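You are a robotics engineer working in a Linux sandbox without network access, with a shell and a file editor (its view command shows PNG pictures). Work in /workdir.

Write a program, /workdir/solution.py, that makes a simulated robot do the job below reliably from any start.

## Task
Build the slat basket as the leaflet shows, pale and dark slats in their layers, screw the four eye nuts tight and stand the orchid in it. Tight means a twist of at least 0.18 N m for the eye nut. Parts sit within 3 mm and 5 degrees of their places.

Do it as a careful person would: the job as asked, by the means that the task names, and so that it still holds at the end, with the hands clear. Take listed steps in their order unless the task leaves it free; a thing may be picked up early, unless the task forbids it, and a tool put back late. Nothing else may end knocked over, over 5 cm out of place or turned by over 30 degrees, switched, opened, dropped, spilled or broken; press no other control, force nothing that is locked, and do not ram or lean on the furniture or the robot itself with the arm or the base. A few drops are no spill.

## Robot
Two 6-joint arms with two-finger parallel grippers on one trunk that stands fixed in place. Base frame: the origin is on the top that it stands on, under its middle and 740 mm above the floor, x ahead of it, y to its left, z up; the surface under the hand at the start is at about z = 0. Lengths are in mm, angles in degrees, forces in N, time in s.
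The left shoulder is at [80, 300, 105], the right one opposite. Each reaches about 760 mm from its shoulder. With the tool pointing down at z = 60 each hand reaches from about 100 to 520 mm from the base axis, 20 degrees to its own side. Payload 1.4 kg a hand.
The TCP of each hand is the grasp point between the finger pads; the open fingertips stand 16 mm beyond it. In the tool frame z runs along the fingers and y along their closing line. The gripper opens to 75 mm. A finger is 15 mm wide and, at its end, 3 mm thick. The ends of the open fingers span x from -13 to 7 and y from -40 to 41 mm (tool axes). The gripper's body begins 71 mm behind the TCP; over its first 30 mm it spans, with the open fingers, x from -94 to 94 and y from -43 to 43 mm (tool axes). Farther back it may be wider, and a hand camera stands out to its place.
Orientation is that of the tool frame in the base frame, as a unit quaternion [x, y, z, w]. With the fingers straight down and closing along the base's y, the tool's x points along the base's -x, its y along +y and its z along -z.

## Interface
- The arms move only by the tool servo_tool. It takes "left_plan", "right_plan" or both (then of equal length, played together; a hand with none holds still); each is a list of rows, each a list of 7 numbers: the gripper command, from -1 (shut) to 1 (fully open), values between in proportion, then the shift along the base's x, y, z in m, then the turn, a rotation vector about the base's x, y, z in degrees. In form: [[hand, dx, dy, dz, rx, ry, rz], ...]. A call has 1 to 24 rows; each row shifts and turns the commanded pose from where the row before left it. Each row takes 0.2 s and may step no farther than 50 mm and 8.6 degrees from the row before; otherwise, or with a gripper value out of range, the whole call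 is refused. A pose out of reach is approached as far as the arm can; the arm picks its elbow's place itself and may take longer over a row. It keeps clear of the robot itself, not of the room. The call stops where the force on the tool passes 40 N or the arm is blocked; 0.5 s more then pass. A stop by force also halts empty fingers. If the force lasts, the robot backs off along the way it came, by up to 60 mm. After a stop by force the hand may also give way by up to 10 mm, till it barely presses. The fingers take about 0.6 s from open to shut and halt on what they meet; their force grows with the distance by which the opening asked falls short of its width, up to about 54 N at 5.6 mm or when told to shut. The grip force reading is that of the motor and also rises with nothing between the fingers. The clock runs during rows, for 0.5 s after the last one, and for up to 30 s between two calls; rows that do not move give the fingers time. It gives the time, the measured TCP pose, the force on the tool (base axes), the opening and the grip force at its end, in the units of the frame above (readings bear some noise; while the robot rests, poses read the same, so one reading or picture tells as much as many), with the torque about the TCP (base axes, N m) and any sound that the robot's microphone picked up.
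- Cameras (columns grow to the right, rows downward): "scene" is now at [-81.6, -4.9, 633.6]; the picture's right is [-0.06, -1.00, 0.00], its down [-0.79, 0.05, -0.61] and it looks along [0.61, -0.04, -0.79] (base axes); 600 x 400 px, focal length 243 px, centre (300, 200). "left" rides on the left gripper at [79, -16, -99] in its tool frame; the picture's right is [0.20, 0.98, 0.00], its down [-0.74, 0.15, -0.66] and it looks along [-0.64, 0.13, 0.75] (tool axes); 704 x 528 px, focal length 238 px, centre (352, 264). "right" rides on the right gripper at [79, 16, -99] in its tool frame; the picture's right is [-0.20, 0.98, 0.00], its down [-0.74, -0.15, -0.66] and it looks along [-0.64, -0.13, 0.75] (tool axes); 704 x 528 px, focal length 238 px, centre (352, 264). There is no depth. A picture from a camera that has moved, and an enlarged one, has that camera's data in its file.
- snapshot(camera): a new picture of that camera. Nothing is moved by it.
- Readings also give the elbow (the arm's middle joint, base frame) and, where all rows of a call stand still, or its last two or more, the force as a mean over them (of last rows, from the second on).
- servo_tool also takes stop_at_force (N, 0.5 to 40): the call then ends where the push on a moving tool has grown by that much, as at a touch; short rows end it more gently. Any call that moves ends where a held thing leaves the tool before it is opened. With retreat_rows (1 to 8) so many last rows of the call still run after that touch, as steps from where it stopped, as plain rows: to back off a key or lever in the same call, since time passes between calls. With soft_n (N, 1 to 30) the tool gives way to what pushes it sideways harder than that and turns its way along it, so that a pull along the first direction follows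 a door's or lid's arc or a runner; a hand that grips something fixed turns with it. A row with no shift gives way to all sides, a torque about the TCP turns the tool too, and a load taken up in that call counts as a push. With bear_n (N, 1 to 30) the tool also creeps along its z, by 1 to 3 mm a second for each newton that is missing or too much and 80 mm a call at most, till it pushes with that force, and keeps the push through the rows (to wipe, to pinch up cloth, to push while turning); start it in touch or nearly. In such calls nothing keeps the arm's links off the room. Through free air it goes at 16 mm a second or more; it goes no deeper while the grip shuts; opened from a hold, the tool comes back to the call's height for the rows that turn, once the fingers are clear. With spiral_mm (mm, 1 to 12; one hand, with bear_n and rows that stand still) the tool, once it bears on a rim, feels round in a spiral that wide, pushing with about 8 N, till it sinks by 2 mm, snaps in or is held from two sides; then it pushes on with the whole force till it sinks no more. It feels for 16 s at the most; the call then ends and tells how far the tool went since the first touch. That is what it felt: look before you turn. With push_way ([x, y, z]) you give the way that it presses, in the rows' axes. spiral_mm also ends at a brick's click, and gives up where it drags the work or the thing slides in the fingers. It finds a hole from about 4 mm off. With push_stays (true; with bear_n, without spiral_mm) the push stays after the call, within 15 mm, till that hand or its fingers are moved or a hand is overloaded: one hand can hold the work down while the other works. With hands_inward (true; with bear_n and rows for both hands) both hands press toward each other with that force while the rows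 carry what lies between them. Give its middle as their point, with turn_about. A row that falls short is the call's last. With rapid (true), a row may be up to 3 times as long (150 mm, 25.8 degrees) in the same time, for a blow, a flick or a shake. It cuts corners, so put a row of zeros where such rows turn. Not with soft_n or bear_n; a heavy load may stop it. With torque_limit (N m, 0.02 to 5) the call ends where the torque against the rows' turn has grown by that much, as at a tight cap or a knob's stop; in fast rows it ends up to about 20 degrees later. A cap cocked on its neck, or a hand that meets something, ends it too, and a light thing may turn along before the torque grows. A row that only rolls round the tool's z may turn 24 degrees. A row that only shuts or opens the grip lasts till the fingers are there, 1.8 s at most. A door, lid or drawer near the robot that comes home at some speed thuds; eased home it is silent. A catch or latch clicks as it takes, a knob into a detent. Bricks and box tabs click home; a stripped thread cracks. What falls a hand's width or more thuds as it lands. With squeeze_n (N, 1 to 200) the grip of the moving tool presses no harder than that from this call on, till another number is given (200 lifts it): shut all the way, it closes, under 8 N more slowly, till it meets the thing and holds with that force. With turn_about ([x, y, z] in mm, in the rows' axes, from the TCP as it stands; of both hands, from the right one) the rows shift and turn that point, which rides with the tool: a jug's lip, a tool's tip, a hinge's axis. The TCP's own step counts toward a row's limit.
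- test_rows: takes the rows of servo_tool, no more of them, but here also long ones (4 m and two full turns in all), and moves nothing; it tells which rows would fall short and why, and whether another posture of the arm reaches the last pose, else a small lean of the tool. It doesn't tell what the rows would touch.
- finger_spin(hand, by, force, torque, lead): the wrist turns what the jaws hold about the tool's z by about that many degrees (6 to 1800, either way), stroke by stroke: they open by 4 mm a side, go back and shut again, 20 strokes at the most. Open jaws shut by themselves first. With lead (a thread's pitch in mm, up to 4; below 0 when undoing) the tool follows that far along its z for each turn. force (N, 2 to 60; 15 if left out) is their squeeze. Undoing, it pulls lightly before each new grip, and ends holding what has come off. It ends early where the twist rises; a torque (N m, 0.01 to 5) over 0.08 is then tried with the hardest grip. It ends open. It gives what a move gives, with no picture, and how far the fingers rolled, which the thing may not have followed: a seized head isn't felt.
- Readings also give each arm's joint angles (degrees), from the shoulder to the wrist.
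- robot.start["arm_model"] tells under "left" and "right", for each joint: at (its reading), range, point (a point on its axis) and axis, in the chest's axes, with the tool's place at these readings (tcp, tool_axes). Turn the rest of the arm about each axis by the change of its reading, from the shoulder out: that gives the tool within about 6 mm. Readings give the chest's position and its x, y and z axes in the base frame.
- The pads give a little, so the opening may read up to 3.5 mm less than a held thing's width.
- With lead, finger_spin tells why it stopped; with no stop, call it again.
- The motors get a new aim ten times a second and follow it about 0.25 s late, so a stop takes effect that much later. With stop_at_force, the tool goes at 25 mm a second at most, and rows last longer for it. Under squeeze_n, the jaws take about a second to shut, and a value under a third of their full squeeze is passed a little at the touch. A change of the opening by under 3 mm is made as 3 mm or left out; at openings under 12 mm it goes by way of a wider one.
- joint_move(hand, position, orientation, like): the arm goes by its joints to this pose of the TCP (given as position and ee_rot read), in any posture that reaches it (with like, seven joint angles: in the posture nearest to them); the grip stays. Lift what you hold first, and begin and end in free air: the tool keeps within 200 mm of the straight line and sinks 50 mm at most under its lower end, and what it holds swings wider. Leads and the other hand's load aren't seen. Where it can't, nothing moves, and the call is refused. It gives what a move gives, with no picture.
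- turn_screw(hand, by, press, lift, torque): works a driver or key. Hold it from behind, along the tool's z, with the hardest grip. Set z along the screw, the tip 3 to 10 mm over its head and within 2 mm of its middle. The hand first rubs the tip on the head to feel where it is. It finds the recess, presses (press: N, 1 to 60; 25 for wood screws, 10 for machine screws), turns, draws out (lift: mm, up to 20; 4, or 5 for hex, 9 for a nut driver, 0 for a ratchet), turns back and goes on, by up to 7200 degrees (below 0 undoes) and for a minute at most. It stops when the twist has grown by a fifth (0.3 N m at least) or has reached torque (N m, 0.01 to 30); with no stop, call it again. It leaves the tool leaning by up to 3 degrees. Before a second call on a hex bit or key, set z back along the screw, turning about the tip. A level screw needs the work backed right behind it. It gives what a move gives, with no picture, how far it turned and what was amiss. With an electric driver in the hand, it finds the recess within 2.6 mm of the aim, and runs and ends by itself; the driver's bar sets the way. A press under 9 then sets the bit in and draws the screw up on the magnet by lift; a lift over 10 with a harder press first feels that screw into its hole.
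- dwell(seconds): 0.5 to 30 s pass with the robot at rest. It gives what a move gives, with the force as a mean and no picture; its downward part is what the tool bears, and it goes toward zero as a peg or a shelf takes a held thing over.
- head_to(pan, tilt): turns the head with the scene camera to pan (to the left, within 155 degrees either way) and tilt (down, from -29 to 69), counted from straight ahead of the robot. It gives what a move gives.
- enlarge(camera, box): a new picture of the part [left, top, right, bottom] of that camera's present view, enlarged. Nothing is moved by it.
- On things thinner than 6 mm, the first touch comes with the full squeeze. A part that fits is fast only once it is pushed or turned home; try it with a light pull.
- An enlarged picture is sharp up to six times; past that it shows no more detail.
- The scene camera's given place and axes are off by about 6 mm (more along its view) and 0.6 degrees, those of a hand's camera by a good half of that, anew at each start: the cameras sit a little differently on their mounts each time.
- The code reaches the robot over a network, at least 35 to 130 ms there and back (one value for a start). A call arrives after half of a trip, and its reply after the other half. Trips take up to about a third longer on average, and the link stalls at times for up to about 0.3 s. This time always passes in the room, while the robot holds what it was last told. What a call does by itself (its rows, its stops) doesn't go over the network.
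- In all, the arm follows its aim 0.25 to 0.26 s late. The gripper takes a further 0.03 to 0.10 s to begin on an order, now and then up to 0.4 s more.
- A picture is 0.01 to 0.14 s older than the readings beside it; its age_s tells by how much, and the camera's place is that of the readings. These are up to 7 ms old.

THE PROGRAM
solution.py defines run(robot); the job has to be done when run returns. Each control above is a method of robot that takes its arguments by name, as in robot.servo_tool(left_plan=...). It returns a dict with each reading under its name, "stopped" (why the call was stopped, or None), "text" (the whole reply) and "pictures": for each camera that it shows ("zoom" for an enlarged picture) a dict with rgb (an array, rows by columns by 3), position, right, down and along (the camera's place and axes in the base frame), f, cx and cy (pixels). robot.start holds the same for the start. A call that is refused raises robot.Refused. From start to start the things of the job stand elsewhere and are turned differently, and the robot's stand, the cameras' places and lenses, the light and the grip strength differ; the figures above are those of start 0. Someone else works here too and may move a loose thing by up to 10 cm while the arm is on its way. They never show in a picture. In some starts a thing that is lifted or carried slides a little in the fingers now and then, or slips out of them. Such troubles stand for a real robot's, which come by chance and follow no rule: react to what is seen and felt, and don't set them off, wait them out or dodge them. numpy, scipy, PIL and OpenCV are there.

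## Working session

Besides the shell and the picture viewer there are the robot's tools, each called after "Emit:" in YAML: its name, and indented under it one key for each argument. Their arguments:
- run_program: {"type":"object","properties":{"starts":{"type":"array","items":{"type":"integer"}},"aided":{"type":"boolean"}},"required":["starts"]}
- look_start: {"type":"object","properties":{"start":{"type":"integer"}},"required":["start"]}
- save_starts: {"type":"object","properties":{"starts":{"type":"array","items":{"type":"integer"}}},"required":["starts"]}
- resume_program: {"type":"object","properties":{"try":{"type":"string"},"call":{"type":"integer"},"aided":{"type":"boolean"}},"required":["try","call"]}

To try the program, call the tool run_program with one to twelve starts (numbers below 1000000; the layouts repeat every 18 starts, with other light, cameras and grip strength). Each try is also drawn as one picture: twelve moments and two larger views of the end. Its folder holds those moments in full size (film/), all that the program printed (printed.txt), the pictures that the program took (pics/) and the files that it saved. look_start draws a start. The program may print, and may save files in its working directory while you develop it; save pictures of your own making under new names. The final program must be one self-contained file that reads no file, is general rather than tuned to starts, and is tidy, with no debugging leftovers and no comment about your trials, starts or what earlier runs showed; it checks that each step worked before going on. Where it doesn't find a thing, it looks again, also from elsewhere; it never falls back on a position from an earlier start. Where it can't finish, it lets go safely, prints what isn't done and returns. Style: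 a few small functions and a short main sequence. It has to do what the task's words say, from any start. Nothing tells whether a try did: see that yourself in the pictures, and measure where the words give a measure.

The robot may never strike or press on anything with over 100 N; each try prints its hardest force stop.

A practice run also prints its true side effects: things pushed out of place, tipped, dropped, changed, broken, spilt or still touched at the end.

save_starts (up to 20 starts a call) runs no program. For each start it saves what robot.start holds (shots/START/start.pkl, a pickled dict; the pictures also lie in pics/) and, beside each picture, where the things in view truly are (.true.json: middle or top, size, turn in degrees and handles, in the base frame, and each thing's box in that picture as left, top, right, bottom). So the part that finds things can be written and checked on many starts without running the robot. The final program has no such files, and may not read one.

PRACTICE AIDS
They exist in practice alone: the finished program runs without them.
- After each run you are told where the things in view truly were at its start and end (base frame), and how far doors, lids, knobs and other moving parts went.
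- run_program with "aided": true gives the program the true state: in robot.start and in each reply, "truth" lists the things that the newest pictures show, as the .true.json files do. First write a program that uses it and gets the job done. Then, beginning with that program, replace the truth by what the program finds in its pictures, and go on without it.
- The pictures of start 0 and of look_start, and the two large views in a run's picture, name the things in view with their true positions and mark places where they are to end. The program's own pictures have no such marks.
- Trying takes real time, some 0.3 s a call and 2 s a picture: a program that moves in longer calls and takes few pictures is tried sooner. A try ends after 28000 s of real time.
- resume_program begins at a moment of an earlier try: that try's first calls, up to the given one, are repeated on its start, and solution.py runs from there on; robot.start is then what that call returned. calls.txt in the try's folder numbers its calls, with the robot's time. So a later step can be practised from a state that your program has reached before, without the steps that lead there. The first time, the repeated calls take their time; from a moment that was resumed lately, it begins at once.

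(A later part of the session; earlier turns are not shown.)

```bash
cd /workdir/dev; wc -l src/*.py *.py; cat src/10_geometry.py
```

```text
  205 src/10_geometry.py
  227 src/20_vision.py
  125 src/30_things.py
  254 src/40_arm.py
  184 src/50_site.py
  135 src/60_survey.py
   34 armfit.py
   46 ba.py
   29 base.py
   24 data.py
   57 devlib.py
   33 e1.py
   39 e2.py
   19 e3.py
   10 e4.py
   25 gt.py
   21 gt2.py
   21 jig.py
   78 kin.py
   14 m1.py
   11 mk.py
   10 mont.py
   51 off.py
   19 rec.py
   13 t.py
   23 t2.py
  199 vis.py
 1906 total
"""Builds the slat basket, screws its eye nuts tight and stands the orchid in it.

Lengths are in mm. Poses are 4 x 4 matrices, in the base frame unless told otherwise.
"""
import itertools

import cv2
import numpy as np
from scipy.spatial.transform import Rotation as Rot


class Mishap(Exception):
    """A step that did not work."""


# ---------------------------------------------------------------- geometry

AXES, DEG = np.eye(3), np.pi / 180


def rx(a):
    c, s = np.cos(a), np.sin(a)
    return np.array([[1, 0, 0], [0, c, -s], [0, s, c]])


def ry(a):
    c, s = np.cos(a), np.sin(a)
    return np.array([[c, 0, s], [0, 1, 0], [-s, 0, c]])


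def rz(a):
    c, s = np.cos(a), np.sin(a)
    return np.array([[c, -s, 0], [s, c, 0], [0, 0, 1]])


def pose(R=AXES, p=(0, 0, 0)):
    T = np.eye(4)
    T[:3, :3], T[:3, 3] = R, p
    return T


def shift(x=0.0, y=0.0, z=0.0):
    return pose(p=(x, y, z))


def level(x, y, z, yaw):
    return pose(rz(yaw), (x, y, z))


def inv(T):
    return pose(T[:3, :3].T, -T[:3, :3].T @ T[:3, 3])


def apply(T, P):
    return np.asarray(P, float) @ T[:3, :3].T + T[:3, 3]


def nudge(d):
    """The pose of a shift d[:3] and a rotation vector d[3:]."""
    return pose(Rot.from_rotvec(d[3:]).as_matrix(), d[:3])


def twist(T):
    return np.r_[T[:3, 3], Rot.from_matrix(T[:3, :3]).as_rotvec()]


def heading(T):
    return np.arctan2(T[1, 0], T[0, 0])


def apart(A, B):
    return np.linalg.norm(A[:3, 3] - B[:3, 3])


def turned(A, B):
    return np.linalg.norm(twist(inv(A) @ B)[3:])


def between(A, B, share):
    """The pose at this share of the straight way from A to B."""
    return A @ nudge(share * twist(inv(A) @ B))


def unit(v):
    return v / (np.linalg.norm(v, axis=-1, keepdims=True) + 1e-9)


def grid(*ranges):
    return np.array(list(itertools.product(*ranges)), float)


def circle(radius, z=0.0, count=24):
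    a = np.arange(count) * 2 * np.pi / count
    return np.c_[radius * np.cos(a), radius * np.sin(a), np.full(count, z)]


def corners(box):
    """The corners of a box given as middle and half size."""
    return box[:3] + box[3:6] * grid(*3 * [(-1, 1)])


def spread(mm, degrees):
    """The information of a pose that is known this well along and about each axis."""
    return np.diag(np.r_[np.ones(3) * mm, np.ones(3) * degrees * DEG] ** -2.0)


# ---------------------------------------------------------------- the arms' build

SIDE = {"left": 1.0, "right": -1.0}
FOOT = {hand: np.array([60.0, 300.0 * side, 105.0]) for hand, side in SIDE.items()}
UPPER, FORE, WRIST, HAND, CRANK, FORE_BEND = 264.0, 252.3, 74.0, 166.3, 44.0, 13.76 * DEG
LOW = np.array([-148.0, -88.0, 2.0, -88.0, 2.0, -118.0]) * DEG
HIGH = np.array([173.0, 118.0, 175.0, 88.0, 178.0, 118.0]) * DEG
OPEN, TIP = 75.0, 16.0
FINGER = np.array([[16, -4, 6.5, 3], [6, -12.5, 7, 5], [-12, -25, 7.5, 11], [-39, -45, 8, 22], [-58, -85, 8, 27],
                   [-70, -85, 8, 23]])  # cuts through a finger: z, least x, most x, thickness
PALM = np.array([[-37, 0, -82, 57, 43, 19], [-44, 0, -115, 33, 33, 14]], float)


def chain(hand, q):
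    """The places and axes of the six joints, and the tool's pose, at the joint angles q."""
    s, R = SIDE[hand], rz(-SIDE[hand] * q[0])
    shoulder = FOOT[hand] + 20.0 * R[:, 0]
    elbow = shoulder + UPPER * (R @ ry(q[1]))[:, 2]
    wrist = elbow + FORE * (R @ ry(q[1] + q[2] - FORE_BEND))[:, 2]
    W = R @ ry(q[1] + q[2] + q[3])
    H = W @ rx(-s * (q[4] - np.pi / 2)) @ rz(-s * q[5])
    knuckle = wrist + WRIST * W[:, 2]
    places = np.array([FOOT[hand], shoulder, elbow, wrist, knuckle, knuckle])
    axes = np.array([-s * AXES[2], R[:, 1], R[:, 1], R[:, 1], -s * W[:, 0], -s * H[:, 2]])
    return places, axes, pose(H, knuckle + H @ [CRANK, 0, HAND])


def fk(hand, q):
    return chain(hand, q)[2]


def ik(hand, T):
    """The joint angles for a tool pose; beyond the links' length the elbow comes out straight."""
    s = SIDE[hand]
    knuckle = T[:3, 3] - T[:3, :3] @ [CRANK, 0, HAND] - FOOT[hand]
    azimuth = np.arctan2(knuckle[1], knuckle[0])
    R = rz(-azimuth) @ T[:3, :3]
    pitch = np.arctan2(R[0, 2], R[2, 2]) % (2 * np.pi)
    r, z = np.hypot(*knuckle[:2]) - 20.0 - WRIST * np.sin(pitch), knuckle[2] - WRIST * np.cos(pitch)
    bend = np.arccos(np.clip((r * r + z * z - UPPER ** 2 - FORE ** 2) / (2 * UPPER * FORE), -1, 1))
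    lift = np.arctan2(r, z) - np.arctan2(FORE * np.sin(bend), UPPER + FORE * np.cos(bend))
    return np.array([-s * azimuth, lift, bend + FORE_BEND, pitch - lift - bend - FORE_BEND,
                     np.pi / 2 + s * np.arcsin(np.clip(R[1, 2], -1, 1)), -s * np.arctan2(R[1, 0], R[1, 1])])


def leeway(q):
    """Degrees left to the nearest joint limit or to a nearly straight elbow."""
    return min((q - LOW).min(), (HIGH - q).min(), q[2] - FORE_BEND - 0.25) / DEG


def weight_torques(hand, q):
    """What the links' weight puts on each joint, in N m."""
    places, axes, T = chain(hand, q)
    middles = np.array([places[1:3].mean(0), places[2:4].mean(0), places[3], places[4], apply(T, [-35, 0, -95])])
    borne = np.array([1.4, 1.0, 0.4, 0.4, 0.7]) * (np.arange(6)[:, None] <= [1, 2, 2, 3, 5])
    lever = borne @ middles - borne.sum(1, keepdims=True) * places
    return -9.81e-3 * (axes[:, 0] * lever[:, 1] - axes[:, 1] * lever[:, 0])


def pointing(yaw, tilt, lean=0.0):
    """The tool's axes with the fingers tilted from straight down toward this yaw (degrees)."""
    return rz(yaw * DEG) @ ry((180 - tilt) * DEG) @ rx(lean * DEG)


def finger_cut(z, count):
    """Points round the cut at z through the finger on the +y side, with shut jaws."""
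    least, most, thick = (np.interp(-z, -FINGER[:, 0], FINGER[:, k]) for k in (1, 2, 3))
    return grid(np.linspace(least, most, count), (0, thick), [z])


def both_fingers(points, opening):
    one = points + np.eye(points.shape[1])[1] * opening / 2
    return one, one * (1 - 2 * np.eye(points.shape[1])[1])


def hand_hulls(opening):
    """The gripper as convex parts in the tool's frame."""
    parts = [np.r_[finger_cut(a, 2), finger_cut(b, 2)] for a, b in zip(FINGER[:, 0], FINGER[1:, 0])]
    return [f for part in parts for f in both_fingers(part, opening)] + [corners(box) for box in PALM]


def balls(points, radius):
    return np.c_[points, np.full(len(points), radius)]


FINGER_BALLS = balls(np.concatenate([finger_cut(z, 3 + int(16 - z) // 9) for z in (16, 12, 7, 1, *range(-6, -71, -8))]), 0)
PALM_BALLS = np.r_[balls(grid(np.linspace(-86, 6, 8), np.linspace(-35, 35, 6), (-79, -93)), 9),
                   balls(grid([-44], [0], (-115, -140, -165)), 36)]


def hand_balls(hand, opening):
    """The gripper, its camera and the camera's boom as balls in the tool's frame."""
    lens = [79, -16 * SIDE[hand], -101]
    return np.r_[(*both_fingers(FINGER_BALLS, opening), PALM_BALLS, balls(np.linspace([-14, 0, -125], lens, 12), 8),
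                  balls([lens], 17))]


def link_balls(places):
    return balls(np.concatenate([np.linspace(a, b, 6) for a, b in zip(places[1:4], places[2:5])]), 48)
```

```bash
cd /workdir/dev; cat src/20_vision.py src/30_things.py
```

```text
# ---------------------------------------------------------------- pictures

TABLE, PALE, DARK, GREY, LEAF, ANY = range(6)
HUES = np.array([[0.0, 0.0], [0.29, 0.22], [0.45, 0.15], [0.11, -0.12], [-0.2, 0.6]], np.float32)


def chroma(rgb, blur=0.8):
    light = np.log(cv2.GaussianBlur(rgb.astype(np.float32), (0, 0), blur) + 4)
    return light[..., :2] - light[..., 1:]


def table_hue(rgb):
    """The hue of the table, which is the greenest large thing under a hand."""
    hue = chroma(rgb, 1.5)[:220].reshape(-1, 2)
    return np.median(hue[hue[:, 0] < np.percentile(hue[:, 0], 30) + 0.04], axis=0)


def given_pose(picture):
    axes = Rot.from_matrix(np.array([picture["right"], picture["down"], picture["along"]]).T)
    return pose(axes.as_matrix(), picture["position"])


def pixels(image, uv):
    flat = uv.reshape(-1, uv.shape[-2], 2).astype(np.float32)
    out = cv2.remap(image, flat[..., 0], flat[..., 1], cv2.INTER_LINEAR, borderMode=cv2.BORDER_REPLICATE)
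    return out.reshape(uv.shape[:-1] + image.shape[2:])


class Lens:
    """A camera at its pose, and the parts of its picture that are hidden."""

    def __init__(self, picture, camera):
        self.f, self.centre = picture["f"], np.array([picture["cx"], picture["cy"]]) - 0.5
        self.pose, self.hidden = camera, np.zeros(picture["rgb"].shape[:2], np.uint8)

    def project(self, P):
        return self.f * P[..., :2] / np.maximum(P[..., 2:], 1.0) + self.centre

    def spots(self, P):
        """Where points of the base frame lie in the picture."""
        return self.project(apply(inv(self.pose), P))

    def rays(self, uv):
        return np.concatenate([(uv - self.centre) / self.f, np.ones_like(uv[..., :1])], -1)

    def ground(self, uv, z):
        """Where the rays of these pixels come down to the height z."""
        rays = self.rays(np.asarray(uv, float)) @ self.pose[:3, :3].T
        return self.pose[:3, 3] + rays * (z - self.pose[2, 3]) / np.minimum(rays[..., 2:], -1e-3)

    def shows(self, uv, border=3):
        h, w = self.hidden.shape
        u, v = np.moveaxis(np.round(np.clip(uv, -1, 9999)).astype(int), -1, 0)
        inside = (u >= border) & (v >= border) & (u < w - border) & (v < h - border)
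        return inside & (self.hidden[v.clip(0, h - 1), u.clip(0, w - 1)] == 0)

    def hide(self, points, margin=1.0):
        """Leave out what the hull of these points covers, widened by a margin (mm)."""
        P = apply(inv(self.pose), points)
        P = P[P[:, 2] > 5]
        if len(P) > 2:
            hull = cv2.convexHull(np.clip(self.project(P), -9999, 9999).astype(np.int32))
            cv2.fillConvexPoly(self.hidden, hull, 1)
            cv2.polylines(self.hidden, [hull], True, 1, int(min(2 * margin * self.f / P[:, 2].mean(), 200)) + 3)


class View(Lens):
    """A picture, with each pixel's likeness to the table, the two woods, grey things and leaves."""

    def __init__(self, picture, camera, tint):
        super().__init__(picture, camera)
        self.rgb = picture["rgb"].astype(np.float32)
        hue = chroma(self.rgb) - tint
        far = np.stack([((hue[..., 0] - a) / 0.06) ** 2 + ((hue[..., 1] - b) / 0.09) ** 2 for a, b in HUES])
        like = np.exp(-0.5 * np.minimum(far - far.min(0), 40)).astype(np.float32)
        self.tones = like / like.sum(0)
        self.like = np.dstack(self.tones[:4])


# ---------------------------------------------------------------- outlines
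# A rim is a point on a body's outline, the outline's direction there and the way out of the body.

BEVEL = 1.0


def first_hit(boxes, eye, rays):
    """For each ray, the run to the first box (rows: middle, half size, tone) and that box's tone."""
    rays = np.where(np.abs(rays) < 1e-9, 1e-9, rays)[:, None]
    a, b = (boxes[:, :3] - boxes[:, 3:6] - eye) / rays, (boxes[:, :3] + boxes[:, 3:6] - eye) / rays
    near, far = np.minimum(a, b).max(-1), np.maximum(a, b).min(-1)
    near = np.where((near < far) & (far > 0), near, np.inf)
    run = near.min(1)
    return run, np.where(np.isfinite(run), boxes[near.argmin(1), 6], TABLE).astype(int)


def rounded(core, way, hint, radius, eye):
    """The rims where the line of sight grazes a round edge about these core points."""
    out = unit(np.cross(way, core - eye))
    out = out * np.where((out * hint).sum(-1, keepdims=True) < 0, -1, 1)
    return np.stack([core + radius * out, np.broadcast_to(way, core.shape), out], 1)


def box_rims(box, eye, step, thin):
    """A box's outline, but for the edges behind a face that is seen under a thinner angle than this."""
    middle, half = box[:3], box[3:6] - BEVEL
    beyond = {(axis, sign): sign * (eye[axis] - middle[axis]) - half[axis] for axis in range(3) for sign in (-1, 1)}
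    out, far = [np.zeros((0, 3, 3))], np.linalg.norm(eye - middle)
    for (axis, i, j), si, sj in itertools.product(itertools.permutations(range(3)), (-1, 1), (-1, 1)):
        if beyond[i, si] > 0 >= beyond[j, sj] and (j != 2 or 2 * half[j] * beyond[i, si] > thin * far ** 2):
            t = np.linspace(1.5 - half[axis], half[axis] - 1.5, max(3, int(2 * half[axis] / step)))
            corner = si * AXES[i] + sj * AXES[j]
            out.append(rounded(middle + corner * half + t[:, None] * AXES[axis], AXES[axis], corner, BEVEL, eye))
    return np.concatenate(out)


def cone_rims(foot, top, radii, eye, count):
    """The two sides of an upright cylinder or slim cone."""
    core, side = np.linspace(foot, top, count), np.cross(AXES[2], np.subtract(foot, eye))
    return np.concatenate([rounded(core, AXES[2], s * side, np.linspace(*radii, count)[:, None], eye) for s in (-1, 1)])


def end_rims(radius, z, up, eye, count=36):
    """The round edge of a body's upper (up = 1) or lower (-1) end, where it is part of the outline."""
    out, core = circle(1, 0, count), circle(radius, z, count)
    keep = (((eye - core) * out).sum(1) > 0) != (up * (eye[2] - z) > 0)
    return rounded(core, np.cross(AXES[2], out), out + up * AXES[2], 0, eye)[keep]


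def normals(view, X, rims):
    """Rims of a body at X (camera frame): their places, their pixels and their outward ways in the picture."""
    P = apply(X, rims[:, 0])
    uv = view.project(P)
    along, outward = (view.project(P + 0.1 * rims[:, k] @ X[:3, :3].T) - uv for k in (1, 2))
    n = unit(along[:, ::-1] * [1, -1])
    return P, uv, n * np.sign((n * outward).sum(1, keepdims=True))


def outline(view, X, boxes, posts=(), step=4.0):
    """The visible rims of boxes and grey posts at X, with the tones inside and outside of them."""
    eye = inv(X)[:3, 3]
    parts = [(box_rims(box, eye, step, 4.0 / view.f), box[6]) for box in boxes]
    parts += [(cone_rims(foot, top, (radius, radius), eye, 7), GREY) for foot, top, radius in posts]
    rims = np.concatenate([r for r, _ in parts])
    inner = np.concatenate([np.full(len(r), tone, int) for r, tone in parts])
    P, uv, n = normals(view, X, rims)
    keep = (P[:, 2] > 20) & view.shows(uv) & (first_hit(boxes, eye, rims[:, 0] + 0.6 * rims[:, 2] - eye)[0] > 0.99)
    outer = [first_hit(boxes, eye, view.rays(uv + (s + 0.5 * view.f / P[:, 2:]) * n) @ X[:3, :3])[1] for s in (0.5, 3.0)]
    keep &= (outer[0] == outer[1]) & (outer[0] != inner)
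    return rims[keep], inner[keep], outer[0][keep]


def grey_outline(view, X, rims):
    keep = view.shows(view.project(apply(X, rims[:, 0])))
    return rims[keep], np.full(keep.sum(), GREY), np.full(keep.sum(), ANY)


def contrast(view, uv, n, inner, outer, offsets):
    """How well each rim's two tones meet at these offsets along its normal, from 0 to 1."""
    def tones(steps):
        return sum(pixels(view.like, uv[:, None] + (offsets + s)[:, None] * n[:, None]) for s in steps) / len(steps)

    within, beyond, rows = tones((-1.2, -2.4)), tones((1.2, 2.4)), np.arange(len(uv))
    other = np.where(outer[:, None] == ANY, 1 - beyond[rows, :, inner], beyond[rows, :, np.minimum(outer, GREY)])
    return within[rows, :, inner] * other


def match(view, uv, n, inner, outer, reach):
    """The offset of the picture's edge from each rim, and a weight for it."""
    offsets, near = np.arange(-reach, reach + 0.01, 0.5), np.arange(-2.5, 2.51, 0.25)
    good = contrast(view, uv, n, inner, outer, offsets)
    rough = offsets[(good * np.exp(-0.5 * (offsets / reach) ** 2)).argmax(1)]
    line = uv[:, None] + (rough[:, None] + near)[..., None] * n[:, None]
    change = pixels(view.rgb, line + 0.7 * n[:, None]) - pixels(view.rgb, line - 0.7 * n[:, None])
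    wood_on_table = ((outer == TABLE) & (inner != GREY))[:, None]
    slope = np.where(wood_on_table, change[..., 1] - change[..., 0], np.linalg.norm(change, axis=-1))
    slope = np.maximum(slope - 0.55 * slope.max(1, keepdims=True), 0) + 1e-9
    offset = rough + (slope * near).sum(1) / slope.sum(1)
    return offset, good.max(1) * (good.max(1) > 0.25) * view.shows(uv + offset[:, None] * n)


class Fit:
    """A body moved from a guess till its edges lie on the picture's.

    prior is the information on the guess in the body's frame. Gives the pose, the information
    that the picture added, the number of rims in view and the share of them that was found."""

    def __init__(self, view, guess, edges, prior, reaches=(8, 4, 2)):
        start = X = inv(view.pose) @ guess
        self.gained, self.share, self.count = np.zeros((6, 6)), 0.0, 0
        for reach in reaches:
            rims, inner, outer = edges(view, X)
            if len(rims) < 8:
                self.share = 0.0
                break
            _, uv, n = normals(view, X, rims)
            offset, weight = match(view, uv, n, inner, outer, reach)
            for scale in reach * np.array([0.7, 0.4, 0.3, 0.3]):
                P = apply(X, rims[:, 0])
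                miss = offset + ((uv - view.project(P)) * n).sum(1)
                g = view.f / P[:, 2:] * np.c_[n, -(n * P[:, :2]).sum(1) / P[:, 2]] @ X[:3, :3]
                J, w = np.c_[g, np.cross(rims[:, 0], g)], weight / (1 + (miss / scale) ** 2) ** 2
                self.gained = J.T @ (w[:, None] * J)
                X = X @ nudge(np.linalg.solve(self.gained + prior, J.T @ (w * miss) - prior @ twist(inv(start) @ X)))
            self.share, self.count = np.mean((weight > 0) & (np.abs(miss) < 0.75 * reach)), len(rims)
        self.seen, self.pose = X, view.pose @ X


def best_fit(view, guesses, edges, prior, reaches=(8, 4, 2)):
    return max((Fit(view, guess, edges, prior, reaches) for guess in guesses), key=lambda fit: fit.share)


def slide(view, guess, edges, reach):
    """Swing a body about the camera by up to reach pixels, to where its outline falls best on the picture."""
    X = inv(view.pose) @ guess
    rims, inner, outer = edges(view, X)
    if len(rims) < 8:
        return guess
    some = slice(None, None, len(rims) // 250 + 1)
    _, uv, n = normals(view, X, rims[some])
    moves, rows = grid(*2 * [np.arange(-reach, reach + 1, 2.0)]), np.arange(len(uv))
    soft = cv2.GaussianBlur(view.like, (0, 0), 1.5)
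    own = pixels(soft, (uv - 3 * n)[:, None] + moves)[rows, :, inner[some]]
    other = pixels(soft, (uv + 3 * n)[:, None] + moves)[rows, :, np.minimum(outer[some], GREY)]
    a, b = unit(view.rays(uv.mean(0) + np.array([[0, 0], moves[(own * other).sum(0).argmax()]])))
    return view.pose @ nudge(np.r_[0, 0, 0, np.cross(a, b)]) @ X


# ---------------------------------------------------------------- the things of the job

SLAT = np.array([0, 0, 0, 80.1, 8.85, 7.0])
BOARD_TOP, ROD_PLACE, ROD_TOP, ROD_RADIUS, PITCH_OF_LAYERS = 7.8, 62.0, 128.8, 2.8, 14.0
FLOOR_TOP = BOARD_TOP + 2 * PITCH_OF_LAYERS
RODS = grid((-ROD_PLACE, ROD_PLACE), (-ROD_PLACE, ROD_PLACE), [ROD_TOP])
JIG_BOXES = np.array(
    [[0, 0, BOARD_TOP / 2, 108.1, 108.1, BOARD_TOP / 2, PALE]]
    + [[a * 79.7, b * 63.1, BOARD_TOP + 6, 7, 18.1, 6, PALE] for a in (-1, 1) for b in (-1, 1)]
    + [[a * 63.3, b * 88.2, BOARD_TOP + 6, 23.3, 7, 6, PALE] for a in (-1, 1) for b in (-1, 1)]
    + [[a * ROD_PLACE, 0, BOARD_TOP + 7, 8.8, 80.2, 7, DARK] for a in (-1, 1)]
    + [[0, b * 27, FLOOR_TOP - 7, 70.5, 6.6, 7, DARK] for b in (-1, 0, 1)])
THREADS = [(rod - [0, 0, 16], rod - [0, 0, 2], ROD_RADIUS) for rod in RODS]
RING, TUBE, COLLAR, COLLAR_TOP, NUT_FOOT = 11.0, 3.0, 9.0, -15.0, -25.0  # heights from the ring's middle
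POT_FOOT, POT_RIM, POT_HEIGHT, ORCHID_HEIGHT = 21.0, 26.0, 78.0, 146.0


def nut_distance(P):
    """How far points in an eye nut's frame lie outside of it."""
    x, y, z = np.moveaxis(P, -1, 0)
    ring = np.hypot(np.hypot(x, z) - RING, y) - TUBE
    side = np.hypot(x, y) - COLLAR + np.maximum(z - COLLAR_TOP, 0)
    return np.minimum(ring, np.maximum(side, np.maximum(NUT_FOOT - z, z - COLLAR_TOP - 3.5)))


def nut_edges(view, X):
    eye, out = inv(X)[:3, 3], circle(1, 0, 48)[:, [0, 2, 1]]
    rims = np.concatenate([rounded(RING * out, np.cross(AXES[1], out), s * out, TUBE, eye) for s in (-1, 1)] + [
        cone_rims((0, 0, NUT_FOOT + 1), (0, 0, COLLAR_TOP - 1), (COLLAR, COLLAR), eye, 7),
        end_rims(COLLAR - 0.2, NUT_FOOT + 0.2, -1, eye)])
    beside = rims[:, 0] + 0.7 * rims[:, 2]
    sight = beside[:, None] + np.arange(-30, 31, 1.5)[:, None] * unit(beside - eye)[:, None]
    return grey_outline(view, X, rims[nut_distance(sight).min(1) > 0.3])


def pot_edges(view, X):
    eye = inv(X)[:3, 3]
    return grey_outline(view, X, np.r_[cone_rims((0, 0, 0), (0, 0, POT_HEIGHT), (POT_FOOT, POT_RIM), eye, 20),
                                       end_rims(POT_FOOT, 0, -1, eye)])


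class Kind:
    """A sort of loose thing: its tone, box and outline, its pose at rest, and how it is told from the table.

    inside and outside are points round it at rest; moves (along, across, yaw) are tried from each likely spot."""

    def __init__(self, name, tone, box, edges, rest, inside, outside, moves):
        self.name, self.tone, self.box, self.edges, self.rest = name, tone, np.array(box, float), edges, rest
        self.probes, self.moves = np.r_[inside, outside], moves
        self.votes = np.r_[np.full(len(inside), 1 / len(inside)), np.full(len(outside), -1 / len(outside))]


def slat_kind(name, tone):
    beside = np.r_[grid(range(-60, 61, 24), (-21, 21), [7]), grid((-96, -91, 91, 96), [0], [7])]
    return Kind(name, tone, SLAT, lambda view, X: outline(view, X, np.r_[SLAT, tone][None], step=2.5), shift(z=7),
                grid(np.linspace(-76, 76, 10), (-5, 5), [7]), beside,
                grid(range(-72, 73, 6), (-4, 0, 4), np.arange(0, 180, 3) * DEG))


SLATS = {PALE: slat_kind("pale slat", PALE), DARK: slat_kind("dark slat", DARK)}
NUT = Kind("eye nut", GREY, [0, 0, -5.5, 14, 9, 19.5], nut_edges, pose(ry(-102 * DEG) @ rz(90 * DEG), (0, 0, 5.3)),
           np.r_[circle(RING, 5.3, 10), grid((16, 22), (-4, 4), [9])],
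           np.r_[circle(2.5, 4, 4), circle(21, 4, 12)[2:-1], grid([34], (-6, 6), [9]), grid([24], (-19, 19), [9])],
           grid(range(-15, 16, 3), range(-6, 7, 3), np.arange(0, 360, 10) * DEG))
ORCHID = Kind("orchid", GREY, [0, 0, ORCHID_HEIGHT / 2, 36, 36, ORCHID_HEIGHT / 2], pot_edges, pose(),
              np.concatenate([circle(17, z, 6) for z in (4, 25, 45, 65)]),
              np.concatenate([circle(r, z, 12) for r, z in ((29, 0), (36, 0), (35, 40))]),
              grid(range(-60, 61, 3), range(-60, 61, 3), [0]))


class Thing:
    def __init__(self, kind, T, score=1.0):
        self.kind, self.pose, self.score, self.failures = kind, T, score, 0

    def covers(self, point, margin):
        return (np.abs(apply(inv(self.pose), point) - self.kind.box[:3]) < self.kind.box[3:] + margin).all()

    def clashes(self, other):
        line = np.linspace(-1, 1, 9)[:, None] * AXES[0] * (other.kind.box[3] - 5) + other.kind.box[:3]
        return any(self.covers(point, 3) for point in apply(other.pose, line))


def likely_spots(view, tone, centre, radius, cell=3.0):
    """Places on the table where this tone stands out from its surroundings, the clearest first."""
    steps = np.arange(-radius, radius + 1, cell)
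    P = np.dstack([*np.meshgrid(centre[0] + steps, centre[1] + steps), np.full((len(steps),) * 2, 7.0)])
    uv = view.spots(P)
    shown = view.shows(uv) & (np.linalg.norm(P - view.pose[:3, 3], axis=-1) < 2.4 * view.pose[2, 3])
    like = np.where(shown, pixels(view.tones[tone], uv), 0).astype(np.float32)
    peak = cv2.GaussianBlur(like, (0, 0), 7 / cell) - cv2.GaussianBlur(like, (0, 0), 35 / cell)
    tops = (peak > 0.25) & (peak == cv2.dilate(peak, np.ones((11, 11))))
    return P[tops][np.argsort(-peak[tops])]


def rough_pose(view, kind, spot):
    """The resting pose near this spot that agrees best with the picture's tones, and how well."""
    along, across, yaw = kind.moves.T[..., None]
    flat = spot[0] + 1j * spot[1] + np.exp(1j * yaw) * (kind.probes[:, 0] + along + 1j * (kind.probes[:, 1] + across))
    uv = view.spots(np.dstack([flat.real, flat.imag, np.broadcast_to(kind.probes[:, 2], flat.shape)]))
    scores = np.where(view.shows(uv), pixels(view.tones[kind.tone], uv), 0.4) @ kind.votes
    along, across, yaw = kind.moves[scores.argmax()]
    return level(spot[0], spot[1], 0, yaw) @ shift(along, across) @ kind.rest, scores.max()


def resting(T, mm=8.0, degrees=8.0):
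    """The information, in a thing's own frame, that it rests on the table near the pose T."""
    axes = np.kron(np.eye(2), T[:3, :3])
    return axes.T @ spread([mm, mm, 1.2], [0.3, 0.3, degrees]) @ axes


def sightings(view, kind, centre, radius):
    """The things of one kind that a view shows on the table round this centre."""
    found = []
    for spot in likely_spots(view, kind.tone, centre, radius)[:40]:
        if any(thing.covers(spot, 12) for thing in found):
            continue
        guess, score = rough_pose(view, kind, spot)
        if score > 0.45:
            reach = np.clip(4 * view.f / apart(view.pose, guess), 3, 16)
            fit = Fit(view, guess, kind.edges, resting(guess), (reach, reach, max(reach / 2, 2), 2))
            if fit.share > 0.5:
                found.append(Thing(kind, fit.pose, score * fit.share))
    return found
```

```bash
cd /workdir/dev; cat src/40_arm.py
```

```text
# ---------------------------------------------------------------- an arm

APEX = np.array([6.0, 1.5, TIP])  # the fingertip's corner that the hand's camera sees foremost
JOINTS, STAND, CAMERA = slice(0, 18), slice(18, 24), slice(24, 30)
USUAL_ERRORS = np.r_[np.zeros(6), 0, 0.08, 0.08, 0.55, 1.5, 0, 0, 0, 0, 0.15, 0, 0, np.zeros(12)]
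ERROR_RANGES = np.r_[0.7, 1.2, 1.2, 4, 3, 4,  # the joints' offsets
                     0.01, 0.06, 0.1, 0.3, 0.6, 0.01,  # their sag for each N m
                     0.01, 0.1, 0.01, 0.2, 0.1, 0.05,  # their play toward the load
                     20, 6, 4, DEG, DEG, 1e-4,  # the foot's shift and lean
                     2.5, 2.5, 5, 0.35 * DEG, 0.35 * DEG, 0.35 * DEG]  # the camera's place on the hand
JOINT_PLAY = np.array([0.15, 0.06, 0.06, 0.08, 0.1, 0.1]) * DEG
STICTION = np.array([0.45, 0.55, -0.65, 0.65, 0.55, 0.55]) * DEG


class Arm:
    """One arm. Its motors' readings are off by errors that are learnt from pictures.

    Methods take and give true poses; aim is the pose, as the motors read it, that they were last sent to."""

    def __init__(self, robot, hand):
        self.robot, self.hand, self.reply = robot, hand, robot.start
        self.picture = robot.start["pictures"][hand]
        self.tint, self.mount = table_hue(self.picture["rgb"]), inv(self.read()) @ given_pose(self.picture)
        self.expected, self.certainty = USUAL_ERRORS.copy(), np.diag(ERROR_RANGES ** -2.0)
        self.aim, self.opening, self.held, self.mask_margin = self.read(), OPEN, None, 7.0
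        self.set_errors(USUAL_ERRORS)

    def set_errors(self, errors):
        self.errors, self.foot = errors, FOOT[self.hand] + errors[STAND][:3]
        self.stand = shift(*FOOT[self.hand]) @ nudge(errors[STAND]) @ shift(*-FOOT[self.hand])
        self.camera = self.mount @ nudge(errors[CAMERA])

    def value(self, name):
        return np.array(self.reply[f"{self.hand}_{name}"], float)

    def read(self):
        return pose(Rot.from_quat(self.value("ee_rot")).as_matrix(), self.value("position"))

    def error_terms(self, q):
        load = weight_torques(self.hand, q + DEG * self.errors[:6])
        return DEG * np.c_[np.eye(6), np.diag(load), np.diag(np.tanh(load / 0.05))]

    def true_joints(self, q):
        return q + self.error_terms(q) @ self.errors[JOINTS]

    def motor_joints(self, true):
        q = true - DEG * self.errors[:6]
        for _ in range(2):
            q = q + true - self.true_joints(q)
        return q

    def chain(self, q):
        places, axes, T = chain(self.hand, q)
        return apply(self.stand, places), axes @ self.stand[:3, :3].T, self.stand @ T

    def fk(self, q):
        return self.stand @ fk(self.hand, q)

    def ik(self, T):
        return ik(self.hand, inv(self.stand) @ T)

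    def joints(self):
        return self.true_joints(ik(self.hand, self.read()))

    def where(self):
        return self.fk(self.joints())

    def leeway(self, q):
        return min(leeway(q), leeway(q - DEG * self.errors[:6]))

    def lens(self, T, opening):
        """What the hand's camera would see from this tool pose."""
        lens = Lens(self.picture, T @ self.camera)
        for hull in hand_hulls(opening):
            lens.hide(apply(T, hull))
        return lens

    def zoom_box(self, T, points, margin):
        """The part of the picture that holds these points, with a margin in pixels."""
        h, w = self.picture["rgb"].shape[:2]
        uv = Lens(self.picture, T @ self.camera).spots(points).clip(0, [w, h])
        low, high = uv.min(0) - margin, uv.max(0) + margin
        size = np.array([4, 3]) * int(np.clip(max((high - low) / [4, 3]), w / 24 + 1, w / 4))
        corner = np.clip((low + high - size) / 2, 0, [w, h] - size).astype(int)
        return [*corner.tolist(), *(corner + size).tolist()]

    def shoot(self, box=None):
        if box is None:
            return self.robot.snapshot(camera=self.hand)["pictures"][self.hand]
        return self.robot.enlarge(camera=self.hand, box=box)["pictures"]["zoom"]

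    def look(self, points=None, margin=12):
        """A view from the hand's camera, enlarged to these points if any are given, with the hand left out."""
        T = self.where()
        view = View(self.shoot(None if points is None else self.zoom_box(T, points, margin)),
                    T @ self.camera, self.tint)
        for hull in hand_hulls(self.value("width")):
            view.hide(apply(T, hull), self.mask_margin)
        DEV.view(self, view)  #DBG
        return view

    def play(self, joints, **options):
        """Send the motors through these joint angles, one row each. Gives the reason of a stop, if any."""
        rows, grip = [], float(np.clip(2 * self.opening / OPEN - 1, -1, 1))
        for T in (fk(self.hand, q) for q in joints):
            step = np.round(T[:3, 3] - self.aim[:3, 3], 1)
            turn = np.round(Rot.from_matrix(T[:3, :3] @ self.aim[:3, :3].T).as_rotvec(degrees=True), 2)
            self.aim = pose(Rot.from_rotvec(turn * DEG).as_matrix() @ self.aim[:3, :3], self.aim[:3, 3] + step)
            rows.append([grip, *(step / 1000).tolist(), *turn.tolist()])
        for first in range(0, len(rows), 24):
            self.reply = self.robot.servo_tool(**{self.hand + "_plan": rows[first:first + 24]}, **options)
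            if self.reply["stopped"]:
                self.aim = self.read()
                say("stop", self.hand, self.reply["stopped"])  #DBG
                return self.reply["stopped"]
        return None

    def paced(self, waypoints, steps):
        """Motor joint angles along true waypoints, the tool going so many mm a row (and turning to match)."""
        joints = np.array([ik(self.hand, self.aim)] + [self.motor_joints(q) for q in waypoints])
        poses = [fk(self.hand, q) for q in joints]
        rows = [max(apart(A, B), 300 * turned(A, B), 150 * np.abs(a - b).max()) / step + 1e-6
                for A, B, a, b, step in zip(poses, poses[1:], joints, joints[1:], np.resize(steps, len(waypoints)))]
        clock = np.r_[0, np.cumsum(rows)]
        ticks = np.linspace(0, clock[-1], int(clock[-1]) + 2)[1:]
        return list(np.array([np.interp(ticks, clock, column) for column in joints.T]).T)

    def follow(self, waypoints, steps, **options):
        joints = self.paced(waypoints, steps)
        stop = self.play(joints + joints[-1:], **options)
        if stop:
            raise Mishap(f"the {self.hand} arm was stopped: {stop}")

    def line_to(self, T):
        start = self.fk(self.true_joints(ik(self.hand, self.aim)))
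        return [self.ik(between(start, T, share)) for share in np.linspace(0, 1, 9)[1:]]

    def straight(self, T, step=10.0, **options):
        self.follow(self.line_to(T), step, **options)

    def set_jaws(self, opening, **options):
        self.opening = opening
        self.play([ik(self.hand, self.aim)] * 3, **options)
        return float(self.value("width"))

    def settle(self, T, within=0.5, tries=4):
        """Come to rest right at T: shake the joints free of their friction, and make up for what is still off."""
        goal = self.motor_joints(self.ik(T))
        shakes = [goal + 1.4 * (-1) ** k * (1 - 0.062 * k) * STICTION for k in range(15)]
        for _ in range(tries):
            if self.play(self.paced([self.ik(T)], 8.0) + shakes + [goal]):
                raise Mishap(f"the {self.hand} arm was stopped as it settled")
            off = twist(inv(T) @ self.where())
            self.aim = between(self.aim, self.read(), 0.7)
            say("  settle", off[:3], off[3:] / DEG)  #DBG
            if np.linalg.norm(off * [1, 1, 1, 30, 60, 60]) < within:
                break


# ---------------------------------------------------------------- calibration

def twists_of(places, axes, B):
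    """The motions, in the frame B, of a unit turn about each of these axes, as columns."""
    places, axes = apply(inv(B), places), axes @ B[:3, :3]
    return np.c_[np.cross(places, axes), axes].T


def motions_of(T, B):
    """The motions, in the frame B, of unit shifts along and turns about the axes of T, as columns."""
    turns = twists_of(np.tile(T[:3, 3], (3, 1)), T[:3, :3].T, B)
    return np.c_[np.r_[turns[3:], np.zeros((3, 3))], turns]


def pose_doubt(arm, q, B):
    """The covariance, in the frame B, that the joints' play gives to what the hand's camera sees."""
    J = twists_of(*arm.chain(q)[:2], B) * JOINT_PLAY
    return J @ J.T + np.linalg.inv(spread(0.25, 0.04))


class Calibration:
    """Finds the arms' errors and the jig's pose that agree best with all sightings of the jig."""

    def __init__(self, arms):
        self.arms, self.sights, self.jig = arms, [], None

    def add(self, arm, fit, rounds=2):
        if self.jig is None:
            self.jig = level(*fit.pose[:2, 3], 0, heading(fit.pose))
        doubt = np.linalg.inv(fit.gained + spread(30, 10)) + pose_doubt(arm, arm.joints(), fit.pose)
        self.sights.append((arm, ik(arm.hand, arm.read()), fit.seen, np.linalg.inv(doubt)))
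        for _ in range(rounds):
            self.improve()

    def residual(self, arm, q, seen):
        """How far the jig should lie from where it was seen, and how that changes with the arm's errors."""
        places, axes, T = arm.chain(arm.true_joints(q))
        camera = T @ arm.camera
        J = np.c_[twists_of(places, axes, self.jig) @ arm.error_terms(q),
                  motions_of(shift(*arm.foot), self.jig), motions_of(camera, self.jig)]
        return twist(inv(camera @ seen) @ self.jig), -J

    def improve(self):
        own = {arm: slice(3 + 30 * k, 33 + 30 * k) for k, arm in enumerate(self.arms)}
        H, g = 1e-9 * np.eye(63), np.zeros(63)
        for arm in self.arms:
            H[own[arm], own[arm]], g[own[arm]] = arm.certainty, arm.certainty @ (arm.expected - arm.errors)
        for arm, q, seen, weight in self.sights:
            J = np.c_[np.eye(6)[:, [0, 1, 5]], np.zeros((6, 60))]
            miss, J[:, own[arm]] = self.residual(arm, q, seen)
            weight = weight / np.sqrt(1 + miss @ weight @ miss / 30)
            H, g = H + J.T @ weight @ J, g - J.T @ weight @ miss
        step = np.linalg.solve(H, g)
        self.jig = self.jig @ level(step[0], step[1], 0, step[2])
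        for arm in self.arms:
            arm.set_errors(arm.errors + step[own[arm]])


def fingertips(arm):
    return np.concatenate(both_fingers(APEX[None], arm.value("width")))


def apex_pixel(bright, expected, way):
    """The foremost point of the dark finger that points this way near the expected pixel."""
    uv = np.dstack(np.meshgrid(np.arange(bright.shape[1]), np.arange(bright.shape[0])))
    near, ahead = np.linalg.norm(uv - expected, axis=-1) < 0.13 * bright.shape[1], (uv - expected) @ way
    finger, behind = np.percentile(bright[near & (ahead < 0)], 4), np.median(bright[near])
    _, labels, stats, _ = cv2.connectedComponentsWithStats((near & (bright < 0.6 * finger + 0.4 * behind)).astype(np.uint8))
    dark = labels == 1 + stats[1:, cv2.CC_STAT_AREA].argmax()
    tip = uv[dark & (ahead > ahead[dark].max() - 2.5)].mean(0)
    return tip + way * (ahead[dark].max() - (tip - expected) @ way + 0.5)


def learn_fingertips(arm, pictures):
    """Correct the camera's place on the hand by the fingertips, the one thing that is dark in all these pictures."""
    bright = cv2.GaussianBlur(np.sort([p["rgb"].max(-1) for p in pictures], axis=0)[-2].astype(np.float32), (0, 0), 1)
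    tips = fingertips(arm)

    def spots(error, points=tips):
        return Lens(pictures[0], arm.mount @ nudge(error)).spots(points)

    error = arm.errors[CAMERA]
    ways = unit(spots(error) - spots(error, tips * [0, 1.1, 0]))
    found = np.array([apex_pixel(bright, spot, way) for spot, way in zip(spots(error), ways)])
    DEV.tips(arm, bright, found)  #DBG
    J = np.array([(spots(error + 1e-4 * e) - spots(error)).ravel() / 1e-4 for e in np.eye(6)]).T
    miss, noise = (found - spots(error)).ravel() + J @ error, 0.6 * pictures[0]["f"] / 800
    weight = np.linalg.inv(noise ** 2 * np.eye(4) + 0.3 ** 2 * J[:, :3] @ J[:, :3].T)
    certainty = arm.certainty[CAMERA, CAMERA] + J.T @ weight @ J
    estimate = np.linalg.solve(certainty, J.T @ weight @ miss)
    if (miss - J @ estimate) @ weight @ miss < 40:
        arm.expected[CAMERA], arm.certainty[CAMERA, CAMERA], arm.mask_margin = estimate, certainty, 1.5
    say("tips", arm.hand, error[:3], estimate[:3], (miss - J @ estimate) @ weight @ miss)  #DBG
```

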